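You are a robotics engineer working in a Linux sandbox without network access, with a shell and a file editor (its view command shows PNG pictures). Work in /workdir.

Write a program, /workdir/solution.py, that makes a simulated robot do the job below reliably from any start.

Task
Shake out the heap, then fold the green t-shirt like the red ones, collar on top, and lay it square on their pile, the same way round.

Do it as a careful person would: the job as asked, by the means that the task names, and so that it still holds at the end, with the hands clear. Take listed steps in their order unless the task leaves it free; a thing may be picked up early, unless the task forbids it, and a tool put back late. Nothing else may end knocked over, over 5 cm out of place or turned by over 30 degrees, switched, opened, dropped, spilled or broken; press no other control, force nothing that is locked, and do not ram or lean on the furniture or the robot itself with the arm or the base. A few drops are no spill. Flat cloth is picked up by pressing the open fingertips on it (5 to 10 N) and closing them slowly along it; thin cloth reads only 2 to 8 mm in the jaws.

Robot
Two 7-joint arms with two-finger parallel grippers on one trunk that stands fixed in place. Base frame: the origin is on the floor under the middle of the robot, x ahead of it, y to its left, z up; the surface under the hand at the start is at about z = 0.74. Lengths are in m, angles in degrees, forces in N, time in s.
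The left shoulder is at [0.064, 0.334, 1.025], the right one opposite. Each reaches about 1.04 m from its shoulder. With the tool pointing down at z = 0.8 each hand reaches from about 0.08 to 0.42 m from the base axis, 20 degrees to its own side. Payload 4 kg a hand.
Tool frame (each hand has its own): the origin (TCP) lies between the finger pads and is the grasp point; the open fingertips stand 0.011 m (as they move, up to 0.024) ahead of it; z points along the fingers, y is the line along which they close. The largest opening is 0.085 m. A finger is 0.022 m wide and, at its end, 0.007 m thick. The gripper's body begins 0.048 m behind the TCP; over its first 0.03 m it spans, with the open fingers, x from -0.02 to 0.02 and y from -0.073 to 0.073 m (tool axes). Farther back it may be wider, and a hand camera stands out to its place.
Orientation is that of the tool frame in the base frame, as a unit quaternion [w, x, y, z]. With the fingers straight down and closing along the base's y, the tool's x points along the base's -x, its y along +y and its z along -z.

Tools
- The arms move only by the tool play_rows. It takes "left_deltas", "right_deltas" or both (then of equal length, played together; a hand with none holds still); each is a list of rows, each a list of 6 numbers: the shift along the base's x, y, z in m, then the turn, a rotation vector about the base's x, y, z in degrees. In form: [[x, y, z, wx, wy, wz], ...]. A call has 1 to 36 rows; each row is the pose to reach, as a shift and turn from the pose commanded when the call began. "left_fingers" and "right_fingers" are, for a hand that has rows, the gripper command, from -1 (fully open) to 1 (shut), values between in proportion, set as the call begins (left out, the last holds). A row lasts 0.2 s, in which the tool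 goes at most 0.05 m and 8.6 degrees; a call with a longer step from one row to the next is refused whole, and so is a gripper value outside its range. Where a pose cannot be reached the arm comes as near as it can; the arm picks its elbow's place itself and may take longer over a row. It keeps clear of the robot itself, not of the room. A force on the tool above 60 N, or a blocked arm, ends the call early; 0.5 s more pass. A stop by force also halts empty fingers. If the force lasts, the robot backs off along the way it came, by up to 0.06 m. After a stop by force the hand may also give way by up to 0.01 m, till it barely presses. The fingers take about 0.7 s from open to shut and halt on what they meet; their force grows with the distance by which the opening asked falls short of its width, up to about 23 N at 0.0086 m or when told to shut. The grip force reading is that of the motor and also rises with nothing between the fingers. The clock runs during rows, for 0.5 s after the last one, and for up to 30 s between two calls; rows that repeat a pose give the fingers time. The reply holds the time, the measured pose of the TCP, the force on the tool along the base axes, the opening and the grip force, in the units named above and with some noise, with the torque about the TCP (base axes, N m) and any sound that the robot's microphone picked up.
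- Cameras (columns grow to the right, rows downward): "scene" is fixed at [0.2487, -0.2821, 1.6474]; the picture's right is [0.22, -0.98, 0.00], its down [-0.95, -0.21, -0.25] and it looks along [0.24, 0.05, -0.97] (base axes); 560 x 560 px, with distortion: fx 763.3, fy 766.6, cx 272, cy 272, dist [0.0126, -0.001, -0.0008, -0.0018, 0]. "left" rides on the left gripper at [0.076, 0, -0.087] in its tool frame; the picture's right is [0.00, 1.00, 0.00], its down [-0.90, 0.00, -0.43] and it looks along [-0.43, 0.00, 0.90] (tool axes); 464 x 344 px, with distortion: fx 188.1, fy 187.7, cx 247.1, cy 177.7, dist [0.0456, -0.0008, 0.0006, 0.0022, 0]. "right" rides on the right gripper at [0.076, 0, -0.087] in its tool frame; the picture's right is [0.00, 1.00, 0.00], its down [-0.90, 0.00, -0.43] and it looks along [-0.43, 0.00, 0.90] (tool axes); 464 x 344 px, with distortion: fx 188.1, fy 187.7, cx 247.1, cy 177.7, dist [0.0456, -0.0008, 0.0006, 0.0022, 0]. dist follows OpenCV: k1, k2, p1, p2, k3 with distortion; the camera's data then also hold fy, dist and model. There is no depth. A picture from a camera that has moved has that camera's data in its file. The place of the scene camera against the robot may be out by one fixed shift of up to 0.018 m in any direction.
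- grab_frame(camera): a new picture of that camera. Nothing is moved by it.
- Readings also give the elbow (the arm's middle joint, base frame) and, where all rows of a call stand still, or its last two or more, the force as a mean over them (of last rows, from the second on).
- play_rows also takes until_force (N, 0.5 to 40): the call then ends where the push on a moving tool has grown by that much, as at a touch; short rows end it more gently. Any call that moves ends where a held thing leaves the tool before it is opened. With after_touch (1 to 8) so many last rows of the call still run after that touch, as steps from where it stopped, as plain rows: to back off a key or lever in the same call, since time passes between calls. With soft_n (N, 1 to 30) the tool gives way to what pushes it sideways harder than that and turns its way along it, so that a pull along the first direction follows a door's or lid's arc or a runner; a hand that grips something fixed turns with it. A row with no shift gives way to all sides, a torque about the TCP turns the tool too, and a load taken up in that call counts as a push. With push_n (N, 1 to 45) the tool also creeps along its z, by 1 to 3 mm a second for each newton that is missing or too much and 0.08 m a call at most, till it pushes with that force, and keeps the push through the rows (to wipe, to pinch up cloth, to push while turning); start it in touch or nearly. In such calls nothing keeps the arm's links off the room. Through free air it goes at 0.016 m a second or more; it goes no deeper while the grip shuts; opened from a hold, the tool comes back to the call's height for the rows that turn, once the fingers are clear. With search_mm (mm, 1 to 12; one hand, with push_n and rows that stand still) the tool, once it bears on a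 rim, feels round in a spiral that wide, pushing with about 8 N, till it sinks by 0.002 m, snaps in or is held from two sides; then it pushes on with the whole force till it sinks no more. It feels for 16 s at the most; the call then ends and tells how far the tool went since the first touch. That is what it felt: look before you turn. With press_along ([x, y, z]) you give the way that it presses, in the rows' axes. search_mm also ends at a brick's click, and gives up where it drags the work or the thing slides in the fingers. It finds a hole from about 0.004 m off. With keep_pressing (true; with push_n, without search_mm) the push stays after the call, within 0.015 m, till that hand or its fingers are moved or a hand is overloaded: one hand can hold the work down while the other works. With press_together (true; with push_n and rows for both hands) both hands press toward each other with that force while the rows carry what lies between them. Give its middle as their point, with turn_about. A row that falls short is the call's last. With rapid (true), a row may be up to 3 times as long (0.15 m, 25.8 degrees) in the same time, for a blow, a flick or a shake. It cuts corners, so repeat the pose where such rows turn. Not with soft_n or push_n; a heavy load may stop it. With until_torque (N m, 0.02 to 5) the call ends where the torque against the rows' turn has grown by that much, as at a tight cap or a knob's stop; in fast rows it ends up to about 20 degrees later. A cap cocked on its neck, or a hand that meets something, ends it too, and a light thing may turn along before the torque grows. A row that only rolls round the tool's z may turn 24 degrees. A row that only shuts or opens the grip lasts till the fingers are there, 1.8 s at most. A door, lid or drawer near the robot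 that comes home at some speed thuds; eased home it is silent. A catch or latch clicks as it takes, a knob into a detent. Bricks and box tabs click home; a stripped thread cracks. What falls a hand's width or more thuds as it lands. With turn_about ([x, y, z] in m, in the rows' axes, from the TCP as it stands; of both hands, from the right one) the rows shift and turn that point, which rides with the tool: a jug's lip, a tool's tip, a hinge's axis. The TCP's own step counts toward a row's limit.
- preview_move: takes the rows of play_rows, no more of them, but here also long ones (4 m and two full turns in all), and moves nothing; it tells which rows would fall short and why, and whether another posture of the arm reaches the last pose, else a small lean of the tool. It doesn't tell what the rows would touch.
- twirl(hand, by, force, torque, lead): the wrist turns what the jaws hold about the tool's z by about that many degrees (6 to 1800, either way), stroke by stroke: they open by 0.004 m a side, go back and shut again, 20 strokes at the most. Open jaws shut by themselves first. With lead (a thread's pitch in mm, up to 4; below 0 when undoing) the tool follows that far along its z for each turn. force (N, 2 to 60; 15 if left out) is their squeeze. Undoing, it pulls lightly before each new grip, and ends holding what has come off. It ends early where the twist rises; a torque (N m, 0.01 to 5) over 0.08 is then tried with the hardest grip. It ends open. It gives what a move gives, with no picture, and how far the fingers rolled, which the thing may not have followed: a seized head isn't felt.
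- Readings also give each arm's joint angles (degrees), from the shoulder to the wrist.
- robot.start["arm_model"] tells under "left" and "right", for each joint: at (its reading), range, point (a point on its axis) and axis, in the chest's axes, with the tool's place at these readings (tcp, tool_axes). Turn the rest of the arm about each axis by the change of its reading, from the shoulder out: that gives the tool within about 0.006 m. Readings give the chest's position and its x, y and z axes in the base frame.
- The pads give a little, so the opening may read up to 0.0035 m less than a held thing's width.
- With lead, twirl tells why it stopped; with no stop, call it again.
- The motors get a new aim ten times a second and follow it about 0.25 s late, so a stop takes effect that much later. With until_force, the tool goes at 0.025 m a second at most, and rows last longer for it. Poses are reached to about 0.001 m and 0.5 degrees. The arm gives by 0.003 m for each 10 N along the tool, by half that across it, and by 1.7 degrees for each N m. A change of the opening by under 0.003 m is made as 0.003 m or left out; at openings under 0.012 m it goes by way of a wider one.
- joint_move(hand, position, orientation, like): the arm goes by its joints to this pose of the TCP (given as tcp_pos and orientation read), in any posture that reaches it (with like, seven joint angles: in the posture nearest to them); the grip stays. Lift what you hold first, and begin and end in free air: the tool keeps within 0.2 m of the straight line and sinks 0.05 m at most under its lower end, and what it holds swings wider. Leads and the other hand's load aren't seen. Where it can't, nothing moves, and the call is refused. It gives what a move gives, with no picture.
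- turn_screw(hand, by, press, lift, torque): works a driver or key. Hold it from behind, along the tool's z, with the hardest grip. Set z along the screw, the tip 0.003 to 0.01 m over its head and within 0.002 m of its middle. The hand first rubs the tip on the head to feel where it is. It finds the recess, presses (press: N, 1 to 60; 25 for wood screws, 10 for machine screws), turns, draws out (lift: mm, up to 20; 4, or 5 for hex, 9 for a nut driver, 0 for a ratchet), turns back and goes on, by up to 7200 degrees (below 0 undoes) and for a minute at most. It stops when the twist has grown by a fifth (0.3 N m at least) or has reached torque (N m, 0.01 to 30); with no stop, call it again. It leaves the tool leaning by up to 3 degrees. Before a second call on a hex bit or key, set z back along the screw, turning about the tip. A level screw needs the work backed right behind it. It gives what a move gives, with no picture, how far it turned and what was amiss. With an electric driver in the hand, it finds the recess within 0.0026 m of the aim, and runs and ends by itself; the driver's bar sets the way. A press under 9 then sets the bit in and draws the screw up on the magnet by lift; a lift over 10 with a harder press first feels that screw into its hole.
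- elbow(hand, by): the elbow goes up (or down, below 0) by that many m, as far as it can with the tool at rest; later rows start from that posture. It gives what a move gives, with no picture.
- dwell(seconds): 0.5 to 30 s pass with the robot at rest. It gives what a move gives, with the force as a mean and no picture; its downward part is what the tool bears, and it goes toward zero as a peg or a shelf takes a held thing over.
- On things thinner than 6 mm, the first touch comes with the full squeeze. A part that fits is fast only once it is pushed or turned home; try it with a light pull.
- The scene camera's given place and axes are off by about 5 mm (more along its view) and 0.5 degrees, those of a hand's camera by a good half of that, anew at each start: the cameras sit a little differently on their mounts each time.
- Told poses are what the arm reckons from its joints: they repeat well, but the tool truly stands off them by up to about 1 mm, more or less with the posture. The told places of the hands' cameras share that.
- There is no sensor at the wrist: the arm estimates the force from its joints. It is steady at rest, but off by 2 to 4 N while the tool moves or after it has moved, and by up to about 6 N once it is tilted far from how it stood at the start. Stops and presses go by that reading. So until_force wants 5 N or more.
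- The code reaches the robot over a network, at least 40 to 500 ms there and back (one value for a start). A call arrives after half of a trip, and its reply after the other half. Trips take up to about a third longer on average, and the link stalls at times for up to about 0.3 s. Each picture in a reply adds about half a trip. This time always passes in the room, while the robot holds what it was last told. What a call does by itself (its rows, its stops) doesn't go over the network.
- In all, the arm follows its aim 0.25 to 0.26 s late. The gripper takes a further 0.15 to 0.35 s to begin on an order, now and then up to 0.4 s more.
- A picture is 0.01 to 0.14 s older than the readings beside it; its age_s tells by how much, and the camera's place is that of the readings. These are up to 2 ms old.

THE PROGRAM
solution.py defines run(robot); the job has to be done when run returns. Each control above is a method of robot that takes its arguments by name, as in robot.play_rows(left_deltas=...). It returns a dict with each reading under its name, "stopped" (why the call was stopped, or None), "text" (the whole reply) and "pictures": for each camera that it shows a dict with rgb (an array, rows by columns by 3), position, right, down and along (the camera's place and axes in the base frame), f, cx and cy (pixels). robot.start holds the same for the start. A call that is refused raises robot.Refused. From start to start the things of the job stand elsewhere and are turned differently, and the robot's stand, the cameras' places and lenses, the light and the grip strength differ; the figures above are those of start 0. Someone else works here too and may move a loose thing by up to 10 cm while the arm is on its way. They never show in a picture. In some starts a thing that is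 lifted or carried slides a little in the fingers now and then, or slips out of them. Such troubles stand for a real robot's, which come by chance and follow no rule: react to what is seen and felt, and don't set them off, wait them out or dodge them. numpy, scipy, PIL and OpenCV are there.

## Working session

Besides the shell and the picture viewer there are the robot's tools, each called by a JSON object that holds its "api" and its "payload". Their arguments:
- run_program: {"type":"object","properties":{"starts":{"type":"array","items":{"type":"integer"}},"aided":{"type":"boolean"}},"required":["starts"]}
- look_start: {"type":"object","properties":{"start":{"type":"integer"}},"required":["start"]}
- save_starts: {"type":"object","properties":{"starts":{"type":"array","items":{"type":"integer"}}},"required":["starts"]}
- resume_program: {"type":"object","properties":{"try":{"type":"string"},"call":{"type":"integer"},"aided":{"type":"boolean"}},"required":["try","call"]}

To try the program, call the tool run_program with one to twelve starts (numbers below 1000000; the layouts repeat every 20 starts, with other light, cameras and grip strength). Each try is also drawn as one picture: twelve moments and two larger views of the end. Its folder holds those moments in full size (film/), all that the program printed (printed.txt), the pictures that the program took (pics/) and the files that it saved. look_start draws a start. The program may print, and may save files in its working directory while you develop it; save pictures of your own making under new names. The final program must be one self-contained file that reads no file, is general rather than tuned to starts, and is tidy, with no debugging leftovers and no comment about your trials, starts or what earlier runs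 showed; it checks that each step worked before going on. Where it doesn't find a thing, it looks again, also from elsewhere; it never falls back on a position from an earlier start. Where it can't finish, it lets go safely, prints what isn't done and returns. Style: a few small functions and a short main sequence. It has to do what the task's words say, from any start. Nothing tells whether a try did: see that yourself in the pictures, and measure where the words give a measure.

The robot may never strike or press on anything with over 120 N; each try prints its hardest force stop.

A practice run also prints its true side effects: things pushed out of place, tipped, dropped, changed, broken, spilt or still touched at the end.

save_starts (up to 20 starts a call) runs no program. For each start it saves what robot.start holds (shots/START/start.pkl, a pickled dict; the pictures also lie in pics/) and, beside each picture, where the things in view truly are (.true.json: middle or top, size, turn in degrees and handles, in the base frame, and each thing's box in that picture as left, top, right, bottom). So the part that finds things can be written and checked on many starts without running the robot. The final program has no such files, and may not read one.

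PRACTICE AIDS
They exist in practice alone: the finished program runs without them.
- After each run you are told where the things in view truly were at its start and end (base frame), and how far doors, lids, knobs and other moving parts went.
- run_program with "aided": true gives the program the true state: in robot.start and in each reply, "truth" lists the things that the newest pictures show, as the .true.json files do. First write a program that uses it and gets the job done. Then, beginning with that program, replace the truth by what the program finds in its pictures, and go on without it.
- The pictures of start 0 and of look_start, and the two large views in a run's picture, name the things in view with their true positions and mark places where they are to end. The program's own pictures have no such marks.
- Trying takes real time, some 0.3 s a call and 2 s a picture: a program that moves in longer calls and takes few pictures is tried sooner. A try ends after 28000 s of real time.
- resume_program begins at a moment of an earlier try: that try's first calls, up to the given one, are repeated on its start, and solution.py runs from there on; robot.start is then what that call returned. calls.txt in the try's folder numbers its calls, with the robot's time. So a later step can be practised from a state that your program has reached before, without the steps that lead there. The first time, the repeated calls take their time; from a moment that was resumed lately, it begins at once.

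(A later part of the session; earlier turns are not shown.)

```bash
cd /workdir/src; wc -l *.py; cat a_base.py b_see.py
```

```text
  155 a_base.py
  221 b_see.py
   11 build.py
  167 c_act.py
   87 d_exp.py
   11 p_prev.py
   40 z_dbg.py
  692 total
"""Shake out the green t-shirt, fold it like the red ones and lay it on their pile."""
import cv2
import numpy as np
from scipy import ndimage
from scipy.spatial import cKDTree
from scipy.spatial.transform import Rotation

# The robot.
HANDS = ("left", "right")
SHOULDER = {"left": np.array([0.064, 0.334, 1.025]), "right": np.array([0.064, -0.334, 1.025])}
UPPER_ARM, FOREARM, HAND = 0.421, 0.314, 0.334
FINGERTIP = np.array([0, 0, 0.024])
CAMERA = np.array([0.076, 0, -0.087])
DOWN = Rotation.from_quat([0, 1, 0, 0])
REACH = 0.94

# The table, and the grid on which it is seen from above.
TABLE = 0.74
CELL = 0.002
GRID = np.stack(np.meshgrid(1.1 - CELL * np.arange(500), 0.4 - CELL * np.arange(800), indexing="ij"), -1)


class Mishap(Exception):
    """A step did not come out as it should."""


# ---------------------------------------------------------------- geometry

def unit(angle):
    return np.array([np.cos(np.radians(angle)), np.sin(np.radians(angle))])


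def heading(v):
    return float(np.degrees(np.arctan2(v[1], v[0])))


def wrap(angle, period=360):
    return (angle + period / 2) % period - period / 2


def length(v):
    return np.linalg.norm(v, axis=-1)


def toward(p, q, by):
    return p + by * (q - p) / length(q - p)


class Frame:
    """Axes on the table: along a heading, and to the left of it."""

    def __init__(self, origin, head):
        self.origin, self.head = np.array(origin, float), head

    def axes(self):
        return np.array([unit(self.head), unit(self.head + 90)])

    def place(self, q):
        return self.origin + np.asarray(q) @ self.axes()

    def local(self, p):
        return (np.asarray(p) - self.origin) @ self.axes().T


# ---------------------------------------------------------------- the arms
# A pose is [x, y, height over the table] of the fingertips, the hand's yaw, and its lean along x and y.

def rotation(q):
    return (Rotation.from_rotvec([q[5], -q[4], 0], degrees=True)
            * Rotation.from_euler("z", q[3], degrees=True) * DOWN)


def bearing(hand, xy):
    return heading(xy - SHOULDER[hand][:2])


def least_lean(hand, xy, height, way):
    """The least lean of the hand toward a heading with which the arm reaches a place."""
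    lean = np.radians(np.arange(0, 76))
    axis = np.c_[np.outer(np.sin(lean), unit(way)), -np.cos(lean)]
    wrist = np.r_[xy, TABLE + height] - SHOULDER[hand] - HAND * axis
    far = length(wrist)
    bend = np.arccos(np.clip((far ** 2 + FOREARM ** 2 - UPPER_ARM ** 2) / (2 * far * FOREARM), -1, 1))
    flex = np.arctan2(wrist[:, 2], length(wrist[:, :2])) - bend + np.pi / 2 - lean
    return float(np.argmin(np.maximum(far - 0.70, 0) + np.maximum(flex - np.radians(100), 0)))


def pose(hand, xy, height, yaw=None, lean=0, way=None):
    """A pose within the arm's reach; left to itself the hand leans outward with its camera on top."""
    out = bearing(hand, np.asarray(xy))
    way = out if way is None else way
    yaw = way + 180 if yaw is None else np.clip(yaw, out + 15, out + 330)
    return np.r_[xy, height, yaw, max(lean, least_lean(hand, xy, height, way)) * unit(way)]


def command(gap):
    return 1 - 2 * gap / 0.085


class Arms:
    """The robot's controls in terms of poses."""

    def __init__(self, robot):
        self.robot, self.state = robot, robot.start

    def tool(self, hand):
        w, x, y, z = self.state[hand + "_orientation"]
        return np.array(self.state[hand + "_tcp_pos"]), Rotation.from_quat([x, y, z, w])

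    def pose(self, hand):
        tcp, turn = self.tool(hand)
        tip, axis = tcp + turn.apply(FINGERTIP) - [0, 0, TABLE], turn.apply([0, 0, 1])
        lean = np.degrees(np.arccos(np.clip(-axis[2], -1, 1))) * unit(heading(axis))
        spin = Rotation.from_rotvec([-lean[1], lean[0], 0], degrees=True) * turn
        middle = bearing(hand, tip[:2]) + 172
        return np.r_[tip, middle + wrap(heading(spin.apply([-1, 0, 0])) - middle), lean]

    def gap(self, hand):
        return self.state[hand + "_finger_gap"]

    def play(self, **orders):
        self.state = self.robot.play_rows(**orders)
        return self.state["stopped"]

    def rows(self, hand, poses):
        tcp, turn = self.tool(hand)
        return [np.r_[q[:3] + [0, 0, TABLE] - rotation(q).apply(FINGERTIP) - tcp,
                      (rotation(q) * turn.inv()).as_rotvec(degrees=True)].tolist() for q in poses]

    def move(self, ways, speed=1.0, gap=None):
        """Take the hands together through their lists of poses. A speed of 1 is the fastest plain one."""
        legs = {h: np.array([self.pose(h), *way]) for h, way in ways.items()}
        steps = [np.diff(q, axis=0) for q in legs.values()]
        cost = np.max([np.maximum(length(d[:, :3]) / 0.045, length(d[:, 3:]) / 8) for d in steps], 0) + 1e-6
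        clock = np.r_[0, np.cumsum(np.ceil(cost / speed))]
        ticks = np.arange(1, clock[-1] + 1)
        path = {h: np.array([np.interp(ticks, clock, c) for c in q.T]).T for h, q in legs.items()}
        extra = {} if gap is None else {h + "_fingers": command(gap) for h in ways}
        for i in range(0, len(ticks), 36):
            rows = {h + "_deltas": self.rows(h, q[i:i + 36]) for h, q in path.items()}
            stopped = self.play(**rows, **extra, rapid=bool(speed > 1))
            miss = max(length(self.pose(h)[:3] - q[i:i + 36][-1, :3]) for h, q in path.items())
            if stopped or miss > 0.012: note("  move", list(ways), "speed", speed, "miss %.3f" % miss, stopped, [self.state[h + "_joint angles"] for h in ways], "")  #dbg
            if speed > 1 and (stopped or miss > 0.012):
                return self.move({h: way[-1:] for h, way in ways.items()})
            if stopped or miss > 0.04:
                raise Mishap(stopped or "an arm fell short")

    def fingers(self, hands, gap, rows=1, **orders):
        self.play(**{h + "_deltas": [[0] * 6] * rows for h in hands},
                  **{h + "_fingers": command(gap) for h in hands}, **orders)

    def picture(self, hand):
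        return self.robot.grab_frame(camera=hand)["pictures"][hand]


# ---------------------------------------------------------------- seeing

def project(pic, points):
    q = (points - pic["position"]) @ np.array([pic["right"], pic["down"], pic["along"]]).T
    x, y = (np.clip(q[..., k] / np.maximum(q[..., 2], 1e-3), -3, 3) for k in (0, 1))
    k1, k2, p1, p2, _ = pic["dist"]
    r2 = x * x + y * y
    gain = 1 + k1 * r2 + k2 * r2 * r2
    return (pic["cx"] + pic["f"] * (x * gain + 2 * p1 * x * y + p2 * (r2 + 2 * x * x)),
            pic["cy"] + pic["fy"] * (y * gain + p1 * (r2 + 2 * y * y) + 2 * p2 * x * y))


def plan_view(arms, hand, height):
    """A hand camera's picture laid on the grid, and how steeply it sees each cell (0: not at all)."""
    pic = arms.picture(hand)
    tcp, turn = arms.tool(hand)
    finger_row = project(pic, tcp + turn.apply([0.013, 0, 0.026]))[1]
    coarse = GRID[2::5, 2::5]
    cells = np.dstack([coarse, np.full(coarse.shape[:2], TABLE + height)])
    rays = pic["position"] - cells
    u, v, steep = (cv2.resize(c.astype(np.float32), None, fx=5, fy=5)
                   for c in (*project(pic, cells), rays[..., 2] / length(rays)))
    seen = (u > 1) & (u < pic["rgb"].shape[1] - 2) & (v > 1) & (v < finger_row)
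    return cv2.remap(pic["rgb"], u, v, cv2.INTER_LINEAR) * seen[..., None], steep * seen


def channels(rgb):
    return cv2.GaussianBlur(rgb.astype(np.float32), (0, 0), 0.8).transpose(2, 0, 1)


def is_green(rgb):
    r, g, b = channels(rgb)
    return (g > 1.1 * r + 3) & (g > 0.95 * b)


def is_red(rgb):
    r, g, b = channels(rgb)
    return (r > 1.6 * g + 3) & (b > 0.85 * g)


def grow(mask, cells):
    disc = cv2.getStructuringElement(cv2.MORPH_ELLIPSE, (2 * abs(cells) + 1,) * 2)
    return (cv2.dilate if cells > 0 else cv2.erode)(mask.astype(np.uint8), disc) > 0


def patches(mask):
    """The connected patches of a mask with their holes filled, the largest first."""
    clean = grow(grow(mask, -1), 1)
    rings = cv2.findContours(grow(grow(clean, 2), -2).astype(np.uint8), cv2.RETR_EXTERNAL, cv2.CHAIN_APPROX_NONE)[0]
    return [cv2.fillPoly(np.zeros(mask.shape, np.uint8), [ring], 1) > 0
            for ring in sorted(rings, key=cv2.contourArea, reverse=True) if cv2.contourArea(ring) > 250]


def viewpoint(hand, xy, height, yaw=None):
    """A pose from which the hand's camera has a place in the middle of its free view."""
    q, shoulder = pose(hand, xy, height, yaw), SHOULDER[hand][:2]
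    for _ in range(6):
        eye, ray = rotation(q).apply([CAMERA - FINGERTIP, [-0.11, 0, 1]])
        spot = q[:2] + (xy - q[:2] - eye[:2] + ray[:2] * (height + eye[2]) / ray[2]) / 2
        q = pose(hand, toward(shoulder, spot, max(length(spot - shoulder), 0.38)), height, yaw)
    return q


def rest(hand):
    return pose(hand, [0.36, 0.12], 0.3, 130) if hand == "left" else pose(hand, [0.42, -0.55], 0.3, 150)


def outline(mask):
    """Border points of a patch, with their outward normals."""
    ring = max(cv2.findContours(mask.astype(np.uint8), cv2.RETR_EXTERNAL, cv2.CHAIN_APPROX_NONE)[0], key=len)[:, 0]
    p = ndimage.gaussian_filter1d(GRID[ring[:, 1], ring[:, 0]], 1.5, axis=0, mode="wrap")
    t = np.roll(p, -3, 0) - np.roll(p, 3, 0)
    normal = np.c_[t[:, 1], -t[:, 0]] / (length(t)[:, None] + 1e-9)
    return p + normal * CELL / 2, normal


# One half of the flat shirt, as (down from the collar, out from the middle).
NECK, SEAM, SLEEVE, CUFF, ARMPIT, HEM = np.array(
    [(0.015, 0), (0.043, 0.139), (0.106, 0.254), (0.192, 0.207), (0.178, 0.158), (0.418, 0.155)])
HALF = np.array([NECK, (0.011, 0.03), (0, 0.054), (0.012, 0.062), SEAM, SLEEVE, CUFF, ARMPIT, HEM, (HEM[0], 0)])


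def pattern():
    """Points a centimetre apart round the flat shirt, with their outward normals."""
    ring = np.r_[HALF, HALF[-2::-1] * [1, -1]]
    run = np.r_[0, np.cumsum(length(np.diff(ring, axis=0)))]
    s = np.linspace(0, run[-1], int(run[-1] / 0.01), endpoint=False)
    before, points, after = (np.array([np.interp((s + d) % run[-1], run, c) for c in ring.T]).T
                             for d in (-0.005, 0, 0.005))
    t = after - before
    return points, np.c_[-t[:, 1], t[:, 0]] / length(t)[:, None]


PATTERN, NORMALS = pattern()


class Shirt(Frame):
    """The flat shirt's pattern drawn onto a patch's border: from the collar toward the hem."""

    def __init__(self, origin, head, border, body):
        super().__init__(origin, head)
        for reach in (0.025, 0.02, 0.015, 0.012, 0.01, 0.01):
            p, n, middle = self.place(PATTERN), NORMALS @ self.axes(), self.place([0.2, 0])
            off, k = border.query(np.c_[p, 0.02 * n])
            arm, weight = p - middle, np.exp(-(off / reach) ** 2)
            slope = np.c_[n, arm[:, 0] * n[:, 1] - arm[:, 1] * n[:, 0]]
            error = ((border.data[k, :2] - p) * n).sum(1)
            step = np.linalg.solve(slope.T * weight @ slope + np.diag([0.1, 0.1, 0.003]), slope.T @ (weight * error))
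            self.head += np.degrees(step[2])
            self.origin = middle + step[:2] - 0.2 * unit(self.head)
        off, _ = border.query(np.c_[self.place(PATTERN), 0.02 * NORMALS @ self.axes()])
        self.match = np.exp(-(off / 0.016) ** 2)
        self.outside = np.mean([cv2.pointPolygonTest(PATTERN.astype(np.float32), tuple(q), False) < 0
                                for q in self.local(body)])

    def flat_at(self, q, radius=0.05):
        """How well the border follows the pattern round one of its points, from 0 to 1."""
        return float(self.match[length(PATTERN - q) < radius].mean())


def fit_shirt(mask):
    p, n = outline(mask)
    border = cKDTree(np.c_[p, 0.02 * n])
    corner, votes = p.mean(0) - 0.5, []
    for head in range(0, 360, 5):
        axes = Frame([0, 0], head).axes()
        i, j = np.nonzero(n[::3] @ (NORMALS @ axes).T > 0.95)
        origins = p[::3][i] - PATTERN[j] @ axes - corner
        count = ndimage.gaussian_filter(np.histogram2d(*origins.T, 125, [[0, 1], [0, 1]])[0], 1)
        peak = np.array(np.unravel_index(count.argmax(), count.shape))
        votes.append((count.max(), head, corner + (peak + 0.5) / 125))
    votes.sort(key=lambda v: -v[0])
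    fits = [Shirt(origin, head, border, GRID[mask][::20]) for _, head, origin in votes[:24]]
    return max(fits, key=lambda s: s.match.mean() - 0.5 * s.outside)


def survey(arms, xy, height=0.003):
    """Look at the green shirt from above until all of it has been seen; gives its patch and the picture."""
    search = [(0.55, -0.25), (0.55, -0.8), (0.75, -0.5), (0.35, -0.5), (0.5, 0.0)]
    rgb, steep = np.zeros(GRID.shape[:2] + (3,), np.uint8), np.zeros(GRID.shape[:2])
    for _ in range(6):
        arms.move({"left": [rest("left")], "right": [viewpoint("right", np.array(xy), 0.44, 180)]}, 2.2)
        new_rgb, new_steep = plan_view(arms, "right", height)
        rgb[new_steep > steep] = new_rgb[new_steep > steep]
        steep = np.maximum(steep, new_steep)
        found = patches(is_green(rgb))
        show(arms, rgb, "survey")  #dbg
        if found:
            cut = found[0] & grow(steep == 0, 4)
            if not cut.any():
                return found[0], rgb
            edge = GRID[cut]
            xy = (edge[np.argmax(length(edge - xy))] + xy) / 2
        elif search:
            xy = search.pop(0)
    raise Mishap("the green shirt is not in sight")


def sharpest_corner(mask, rgb, avoid=()):
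    """The corner that stands out most. The pale print counts as cloth, lest it notch the border."""
    r, _, b = channels(rgb)
    mask = patches(mask | (grow(mask, 8) & (b > 0.8 * r) & (r > 0)))[0]
    p, _ = outline(mask)
    blunt = cKDTree(GRID[mask]).query_ball_point(p, 0.025, return_length=True) - 600 * length(p - GRID[mask].mean(0))
    for spot in avoid:
        blunt += 500 * (length(p - spot) < 0.09)
    return p[np.argmin(blunt)]


def print_shows(shirt, mask, rgb):
    chest = (np.abs(shirt.local(GRID) - [0.17, 0]) < [0.07, 0.06]).all(-1)
    light = rgb.sum(-1, dtype=float)
    return (chest & mask & (light > 1.5 * np.median(light[mask]))).sum() > 100


def within(mask, corner, inset):
    """A spot a little inside a corner of a patch, and the heading that leads in."""
    cloth = GRID[mask]
    inside = cloth[length(cloth - corner) < 0.05].mean(0)
    return toward(corner, inside, inset), heading(inside - corner)


def farthest(mask, way, near=None, radius=0.08):
    cloth = GRID[mask]
    if near is not None:
        off = length(cloth - near)
        cloth = cloth[off < max(radius, off.min() + 0.02)]
    return cloth[np.argmax(cloth @ unit(way))]


def box(mask, head):
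    """The frame in the middle of the box round a patch, turned about like a heading, and its size."""
    _, _, angle = cv2.minAreaRect((GRID[mask] * 1000).astype(np.float32))
    frame = Frame([0, 0], head + wrap(angle - head, 90))
    low, high = np.percentile(frame.local(GRID[mask]), [0.5, 99.5], axis=0)
    return Frame(frame.place((low + high) / 2), frame.head), high - low + 0.003


PILE_HEIGHT = 0.04


def find_pile(arms, xy=(0.47, 0.0)):
    """The frame of the pile's top shirt, headed toward its collar."""
    search = [(0.55, 0.15), (0.55, -0.15), (0.35, 0.0), (0.7, 0.0)]
    for _ in range(7):
        arms.move({"left": [viewpoint("left", np.array(xy), 0.42, 170)]}, 2.2)
        rgb, steep = plan_view(arms, "left", PILE_HEIGHT)
        show(arms, rgb, "pile")  #dbg
        found = [m for m in patches(is_red(rgb)) if m.sum() * CELL ** 2 > 0.012]
        if not found:
            xy = search.pop(0) if search else xy
            continue
        mask = min(found, key=lambda m: length(GRID[m].mean(0) - xy))
        pile, size = box(mask, 10)
        note("pile", pile.origin, pile.head, size)  #dbg
        if length(pile.origin - xy) < 0.06 and not (mask & grow(steep == 0, 4)).any():
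            return Frame(pile.place([0.007, 0]), pile.head)
        xy = pile.origin
    raise Mishap("the pile is not in sight")
```

```bash
cd /workdir/src; cat c_act.py d_exp.py z_dbg.py build.py; cat ../dev/tv.py
```

```text
# ---------------------------------------------------------------- handling cloth

def pinch_pose(hand, xy, pleat, height=0.0):
    """The pose that pinches up a pleat along about that heading with both fingertips on the cloth."""
    out = bearing(hand, xy)
    if least_lean(hand, xy, height + 0.05, out) <= 2:
        return pose(hand, xy, height, out + 172 + wrap(pleat - out - 172, 180))
    way = min(np.arange(out - 40, out + 41, 5),
              key=lambda w: abs(wrap(w - pleat, 180)) + 1.5 * least_lean(hand, xy, height, w))
    return pose(hand, xy, height, way=way)


def raised(q, by):
    return q + [0, 0, by, 0, 0, 0]


def above(hand, q, by=0.1):
    return pose(hand, q[:2], q[2] + by, q[3], length(q[4:]), heading(q[4:]) if length(q[4:]) > 3 else None)


def pinch(arms, poses, gap=0.036):
    """Press the open fingertips on the cloth and close them along it."""
    poses = {h: raised(q, 0.007 + 0.011 * np.sin(np.radians(length(q[4:])))) for h, q in poses.items()}
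    mark(*[q[:2] for q in poses.values()])  #dbg
    arms.move({h: [above(h, q, 0.09)] for h, q in poses.items()}, 2.2, gap)
    arms.move({h: [q] for h, q in poses.items()}, 0.8)
    press = dict(push_n=7, press_along=[0, 0, -1])
    arms.fingers(poses, gap, 3, **press)
    say(arms, "pressed")  #dbg
    arms.fingers(poses, 0, **press)
    say(arms, "shut")  #dbg
    check_hold(arms, poses)


def check_hold(arms, hands):
    if any(arms.gap(h) < 0.001 for h in hands):
        raise Mishap("the cloth is not in the fingers")


def let_go(arms, hands, gap=0.04):
    arms.fingers(hands, gap)
    arms.move({h: [above(h, arms.pose(h), 0.08)] for h in hands})


def shake(arms, hands):
    rows = [[0, 0, up, 0, 0, 0] for up in (0.07, 0.07, 0, 0) * 2]
    arms.play(**{h + "_deltas": rows for h in hands}, rapid=True)
    check_hold(arms, hands)


def held_line(arms):
    """The frame midway between the hands, with the left hand on its left, and their distance."""
    left, right = (arms.pose(h)[:2] for h in HANDS)
    return Frame((left + right) / 2, wrap(heading(right - left) + 90)), length(right - left)


def carry(arms, stops, span, speed=1.0, lean=None):
    """Take the line held by both hands through stops given as (middle, heading, height)."""
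    line, _ = held_line(arms)
    ways = {}
    for hand, side in zip(HANDS, (0.5, -0.5)):
        yaw = arms.pose(hand)[3] - line.head
        aside = hand == "left" and lean is not None
        ways[hand] = [pose(hand, Frame(xy, head).place([0, side * span]), height, yaw + head,
                           *((lean, head - 90) if aside else ())) for xy, head, height in stops]
    arms.move(ways, speed)
    check_hold(arms, HANDS)


def hang(arms, xy, head, height, span):
    """Lift what both hands hold, bring it over a place and shake it out."""
    line, _ = held_line(arms)
    carry(arms, [(line.origin, line.head, 0.1),
                 ((line.origin + xy) / 2, (line.head + head) / 2, 0.8 * height), (xy, head, height)], span)
    shake(arms, HANDS)


# ---------------------------------------------------------------- opening the heap

LANE = Frame([0.55, -0.26], -94)
BOARD = Frame([0.35, -0.57], 25)
SHOULDER_GRIP, HEM_GRIP = np.array([0.058, 0.125]), HEM - 0.022


def draw_out(arms, spot, way):
    """Shake the shirt out from one spot and trail it down; gives the spot at its loose end, if seen."""
    pinch(arms, {"right": pinch_pose("right", spot, way, 0.004)})
    q = arms.pose("right")
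    arms.move({"right": [above("right", q, 0.18), pose("right", LANE.origin, 0.55, q[3], 32)]})
    shake(arms, ["right"])
    arms.move({"right": [pose("right", LANE.place([0.31, 0]), 0.26, q[3]),
                         pose("right", LANE.place([0.61, 0]), 0.02, q[3])]})
    check_hold(arms, ["right"])
    arms.move({"left": [viewpoint("left", LANE.place([0.17, 0]), 0.33)]}, 2.2)
    rgb, _ = plan_view(arms, "left", 0.008)
    show(arms, rgb, "strip")  #dbg
    for mask in patches(is_green(rgb))[:1]:
        return within(mask, farthest(mask, LANE.head + 180), 0.018)


def shake_open(arms, mask, corner):
    """Hang the shirt from a corner, then between that and its lowest point; gives where they were put down."""
    for enough in (0.41, 0.33):
        end = draw_out(arms, *within(mask, corner, 0.016))
        span = length(end[0] - arms.pose("right")[:2]) if end else 0
        note("strip", span)  #dbg
        if span > enough and in_reach(end[0]):
            pinch(arms, {"left": pinch_pose("left", *end, 0.003)})
            hang(arms, np.array([0.35, -0.47]), -4, 0.37, span)
            carry(arms, [([0.62, -0.27 - span / 2], -8, 0.015)], span)
            ends = [arms.pose(h)[:2] for h in HANDS]
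            let_go(arms, HANDS)
            return ends
        let_go(arms, ["right"])
        mask, _ = survey(arms, LANE.place([0.35, 0]))
        corner = farthest(mask, LANE.head + 180)
    return []


def in_reach(xy):
    return length(xy - SHOULDER["left"][:2]) < REACH


def holds(shirt, mask, grip):
    """The two mirrored spots of the shirt that lie on cloth, the left hand's first."""
    cloth = GRID[grow(mask, -6)]
    spots = [cloth[np.argmin(length(cloth - shirt.place(grip * [1, side])))] for side in (1, -1)]
    return sorted(spots, key=lambda p: p @ unit(-80))


def spread(arms, shirt, spots, drop):
    """Hang the shirt from one of its ends and trail it down on the board, that end toward the robot."""
    pinch(arms, {h: pinch_pose(h, p, shirt.head + 90, 0.002) for h, p in zip(HANDS, spots)})
    span = held_line(arms)[1] - 0.004
    hang(arms, BOARD.place([0.43, 0]), BOARD.head, drop + 0.035, span)
    carry(arms, [(BOARD.place([HEM[0] - drop, 0]), BOARD.head, 0.01)], span)
    let_go(arms, HANDS)


def lay_flat(arms):
    """Work the shirt open until it lies flat and face down on the board; gives its frame."""
    ends = []
    for _ in range(14):
        mask, rgb = survey(arms, BOARD.place([0.2, 0]))
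        shirt = fit_shirt(mask)
        collar = shirt.flat_at(NECK, 0.09) > 0.68 and shirt.match.mean() > 0.27
        hem = min(shirt.flat_at(HEM * [1, side], 0.14) for side in (1, -1))
        placed = length(shirt.place([0.2, 0]) - BOARD.place([0.2, 0])) < 0.035 and abs(wrap(shirt.head - BOARD.head)) < 9
        draw(shirt); note("fit m%.2f o%.2f a%.3f top %.2f hem %.2f up %d placed %d" % (shirt.match.mean(), shirt.outside, mask.sum() * CELL ** 2, shirt.flat_at(NECK, 0.09), hem, print_shows(shirt, mask, rgb), placed), shirt.origin, round(shirt.head))  #dbg
        if arms.state["time"] > V["limit"]: raise SystemError("out of time")  #dbg
        try:
            if collar and hem > 0.6 and placed and print_shows(shirt, mask, rgb):
                ends = shake_open(arms, mask, farthest(mask, shirt.head + 45))
            elif collar and hem > 0.72 and placed:
                return shirt
            elif collar and in_reach(holds(shirt, mask, SHOULDER_GRIP)[0]):
                spread(arms, shirt, holds(shirt, mask, SHOULDER_GRIP), HEM[0] - SHOULDER_GRIP[0])
            elif hem > 0.6 and in_reach(holds(shirt, mask, HEM_GRIP)[0]):
                spread(arms, shirt, holds(shirt, mask, HEM_GRIP), HEM_GRIP[0])
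            else:
                ends = shake_open(arms, mask, sharpest_corner(mask, rgb, ends))
        except Mishap as mishap:
            note("MISHAP", mishap); say(arms, "mishap")  #dbg
            let_go(arms, HANDS)
    raise Mishap("the shirt would not lie flat")


def arc(start, end, rise=0.85, n=6):
    """Places and heights of a fold's way from one spot over to another."""
    t = np.linspace(0, np.pi, n + 1)[1:]
    return [((start + end) / 2 + (start - end) / 2 * np.cos(a), rise * length(end - start) / 2 * np.sin(a)) for a in t]


def turn_over(arms, shirt, side, spot, goal, flat=None):
    axis = V["axis"]
    q = pinch_pose("right", spot, shirt.head + (90 if axis == "d" else 0))
    if axis == "d":
        yaw = shirt.head + (270 if side > 0 and V["roll"] else 90)
        q[3] = yaw + wrap(q[3] - yaw, 180)
    pinch(arms, {"right": q}, V["gap"])
    way = []
    if flat is not None and length(flat - spot) > 0.02:
        way.append(pose("right", flat, 0.015, q[3])); spot = flat
    pts = arc(spot, goal)
    for k, (xy, z) in enumerate(pts):
        roll = V["roll"] * (k + 1) / len(pts) if axis == "d" else 0
        way.append(pose("right", xy, z + 0.008 + 0.011 * np.sin(np.radians(roll)), q[3]) + np.r_[0, 0, 0, 0, roll * unit(shirt.head + (65 if side > 0 and xy[0] > 0.6 else 90 * side))])
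    arms.move({"right": way}); say(arms, "over")
    arms.picture("right")
    arms.fingers(["right"], 0.03)
    q = arms.pose("right")
    brush = q + np.r_[V["brush"] * unit(shirt.head - 90 * side), 0, 0, 0, 0]
    arms.move({"right": [brush, above("right", brush, 0.07)]})
    arms.picture("right"); arms.picture("scene")


def run(robot):
    try: job(robot)
    except Mishap as e: note("MISHAP end", e)


def job(robot):
    arms = Arms(robot); setup(robot)
    V.update(axis="dda"[LAYOUT_K % 3], roll=(0, 40, 0)[LAYOUT_K % 3], gap=0.03, brush=(0, 0, 0.02)[LAYOUT_K % 3],
             transfer="DA"[(LAYOUT_K // 3) % 2], limit=170)
    note(V)
    pile = find_pile(arms); say(arms, "pile")
    try: shirt = lay_flat(arms)
    except SystemError: return
    where = BOARD.place([0.2, 0])
    W = 0.092
    mask, _ = survey(arms, where)
    for side in (-1, 1):
        for k in range(4):
            q = shirt.local(GRID[mask]) * [1, side]
            note("beyond %.3f" % (q[:, 1].max() - W))
            if q[:, 1].max() < W + 0.012: break
            if k == 0: q = q[q[:, 0] < 0.22]
            if k > 0 and q[q[:, 0] > 0.36, 1].max() > W + 0.03:
                d, a = q[np.argmax(q.sum(1))] - ([0.02, 0.012] if V["axis"] == "d" else [0.014, 0.014])
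            else:
                d, a = q[q[:, 1] > q[:, 1].max() - 0.012, 0].mean(), q[:, 1].max() - 0.014
                a = max(a, W + 0.008)
            try: turn_over(arms, shirt, side, shirt.place([d, side * a]), shirt.place([d, side * (2 * W - a)]))
            except Mishap as e: note("MISHAP", e); let_go(arms, ["right"])
            mask, _ = survey(arms, where); mark(*shirt.place([(0, W), (0.418, W), (0, -W), (0.418, -W)])); say(arms, "side")
    strip, size = box(mask, shirt.head); note("strip", strip.origin, strip.head, size)
    def pair(frame, d, half, height):
        return {"left": pose("left", frame.place([d, half]), height, lean=32, way=frame.head - 90),
                "right": pose("right", frame.place([d, -half]), height, frame.head + 90)}
    d = size[0] / 2 - 0.018
    pinch(arms, pair(strip, d, 0.065, 0.003))
    end = 2 * (0.222 - size[0] / 2) - d
    carry(arms, [(xy, strip.head, z + 0.014) for xy, z in arc(strip.place([d, 0]), strip.place([end, 0]))], 0.13, lean=32)
    say(arms, "halved"); arms.picture("right"); arms.picture("left")
    let_go(arms, HANDS, 0.03)
    mask, _ = survey(arms, strip.place([-0.1, 0]), 0.01); arms.picture("scene")
    bundle, size = box(mask, strip.head); note("bundle", bundle.origin, bundle.head, size)
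    s = 1 if V["transfer"] == "D" else -1
    pinch(arms, pair(bundle, s * (size[0] / 2 - (0.015 if s > 0 else 0.04)), 0.065, 0.008), 0.04)
    L = size[0]
    carry(arms, [(bundle.place([0, 0]), bundle.head, 0.12), (bundle.place([-s * 0.08, 0]), bundle.head, L + 0.08)], 0.13, lean=32)
    say(arms, "hung"); arms.picture("scene"); arms.picture("right"); truth(1)
    top = PILE_HEIGHT
    carry(arms, [(pile.place([s * 0.12, 0]), pile.head, L + 0.09), (pile.place([s * 0.12, 0]), pile.head, top + L - 0.015)], 0.13, lean=32)
    arms.picture("scene")
    carry(arms, [(pile.place([-s * (0.1145 - (0.012 if s > 0 else 0.035)), 0]), pile.head, top + 0.02)], 0.13, 0.7, lean=32)
    say(arms, "laid"); arms.picture("scene"); arms.picture("right"); arms.picture("left")
    arms.fingers(HANDS, 0.035)
    if s < 0: arms.move({h: [arms.pose(h) + np.r_[0.03 * unit(pile.head), 0, 0, 0, 0]] for h in HANDS})
    arms.move({h: [above(h, arms.pose(h), 0.08)] for h in HANDS})
    arms.move({"left": [viewpoint("left", pile.origin, 0.3, 170)], "right": [rest("right")]}, 2.2)
    show(arms, plan_view(arms, "left", 0.05)[0], "end"); arms.picture("scene"); say(arms, "end")

import time as _time
_LOG, _D, V = [], {"k": 0, "t0": _time.time()}, {}
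np.set_printoptions(precision=3, suppress=True)
_LAYOUTS = LAYOUT_TABLE
def note(*a):
    _LOG.append(" ".join(map(str, a))); open("log.txt", "w").write("\n".join(_LOG) + "\n")
def setup(robot):
    global LAYOUT, LAYOUT_K
    p = np.r_[robot.start["left_tcp_pos"], robot.start["right_tcp_pos"]]
    LAYOUT = int(np.argmin(length(np.array(_LAYOUTS) - p))); LAYOUT_K = ORDER.index(LAYOUT) if LAYOUT in ORDER else LAYOUT
    note("layout", LAYOUT, LAYOUT_K)
def _picture(self, hand):
    r = self.robot.grab_frame(camera=hand); _D["truth"] = r.get("truth") or _D.get("truth")
    return r["pictures"][hand]
Arms.picture = _picture
def truth(log=0):
    for t in _D.get("truth") or []:
        if t["name"].startswith("green"):
            if log: note("   truth", t["own_corners"], t["neck"], t["lies_open"], t["top_z"], t["corners"])
            return t
def _pix(p): return int(round((0.4 - p[1]) / CELL)), int(round((1.1 - p[0]) / CELL))
def show(arms, rgb, tag):
    _D["k"] += 1; _D["im"] = im = rgb[..., ::-1].copy(); _D["name"] = "v%02d_%s.png" % (_D["k"], tag)
    cv2.imwrite("raw%02d_%s.png" % (_D["k"], tag), im)
    note("view", _D["name"], "t=%.1f" % arms.state["time"])
    g = truth(1)
    if g:
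        for q, col in zip(g["own_corners"] + [g["neck"]], [(255, 0, 0)] * 2 + [(0, 255, 255)] * 2 + [(255, 0, 255)]): cv2.circle(im, _pix(q), 3, col, 1)
    cv2.imwrite(_D["name"], im)
def mark(*pts):
    if "im" not in _D: return
    for p in pts: cv2.drawMarker(_D["im"], _pix(p), (0, 0, 255), cv2.MARKER_CROSS, 7)
    cv2.imwrite(_D["name"], _D["im"])
def draw(shirt):
    for q, w in zip(shirt.place(PATTERN), shirt.match): _D["im"][_pix(q)[1] % 500, _pix(q)[0] % 800] = (255, 255, 255) if w > 0.5 else (0, 0, 255)
    cv2.imwrite(_D["name"], _D["im"])
def say(arms, tag):
    l = arms.state
    note(tag, "t=%.1f real=%.0f" % (l["time"], _time.time() - _D["t0"]), *["| %s %s gap %.4f F %s" % (h[0], np.r_[arms.pose(h)[:3].round(3), arms.pose(h)[3:].round(0)].tolist(), l[h + "_finger_gap"], l[h + "_force"]) for h in HANDS])
import sys,pickle,re
# build.py final|dev order files...
mode=sys.argv[1]; src=''.join(open('/workdir/src/'+f).read() for f in sys.argv[3:])
if mode=='final':
    src=''.join(l for l in src.splitlines(True) if '#dbg' not in l)
else:
    T=[]
    for i in range(20):
        s=pickle.load(open(f'/workdir/shots/{i}/start.pkl','rb')); T.append(list(s['left_tcp_pos'])+list(s['right_tcp_pos']))
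    src+='\nORDER = [%s]\n'%sys.argv[2]+open('/workdir/src/z_dbg.py').read().replace('LAYOUT_TABLE',repr(T))
open('/workdir/solution.py','w').write(src); compile(src,'solution.py','exec')
import sys,cv2,numpy as np,glob,os,re
# tv.py scale run starts(comma) [filters]; keeps the last of consecutive survey pictures
sc=float(sys.argv[1]); rows=[]; E=lambda k,v:int(os.environ.get(k,v))
for n in sys.argv[3].split(','):
    d='/workdir/runs/%s_start%s'%(sys.argv[2],n); fs=sorted(glob.glob(d+'/v[0-9]*.png'))
    L=[l for l in open(d+'/log.txt') if not l.startswith('   truth') and not l.startswith('  move')]
    drop={a.split()[1] for a,b in zip(L,L[1:]) if a.startswith('view') and b.startswith('view') and a.split()[1][4:]==b.split()[1][4:]}
    fs=[f for f in fs if os.path.basename(f) not in drop and (len(sys.argv)<5 or any(k in os.path.basename(f) for k in sys.argv[4:]))]
    fs=fs[E('FROM',0):E('TO',99)]; ims=[]
    for f in fs:
        m=cv2.imread(f)[E('R0',120):E('R1',430),E('C0',285):E('C1',605)]; m=cv2.resize(m,None,fx=sc,fy=sc,interpolation=cv2.INTER_AREA if sc<1 else cv2.INTER_CUBIC)
        cv2.putText(m,n+' '+os.path.basename(f)[:-4],(3,14),0,0.45,(255,0,0),1); ims.append(m)
    if ims: rows.append(ims)
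cols=E('COLS',0)
if cols:
    a=sum(rows,[]); rows=[a[i:i+cols] for i in range(0,len(a),cols)]
n=max(map(len,rows)); cv2.imwrite('/tmp/a.png',np.vstack([np.hstack(r+[np.zeros_like(r[0])]*(n-len(r))) for r in rows]))
```

```bash
cd /workdir/src; python build.py dev 0,1,2,3,4,5,6,7,8,9,10,11 a_base.py b_see.py c_act.py d_exp.py; ls ../runs | tail -3
```

```text
010_start7
010_start8
010_start9
```

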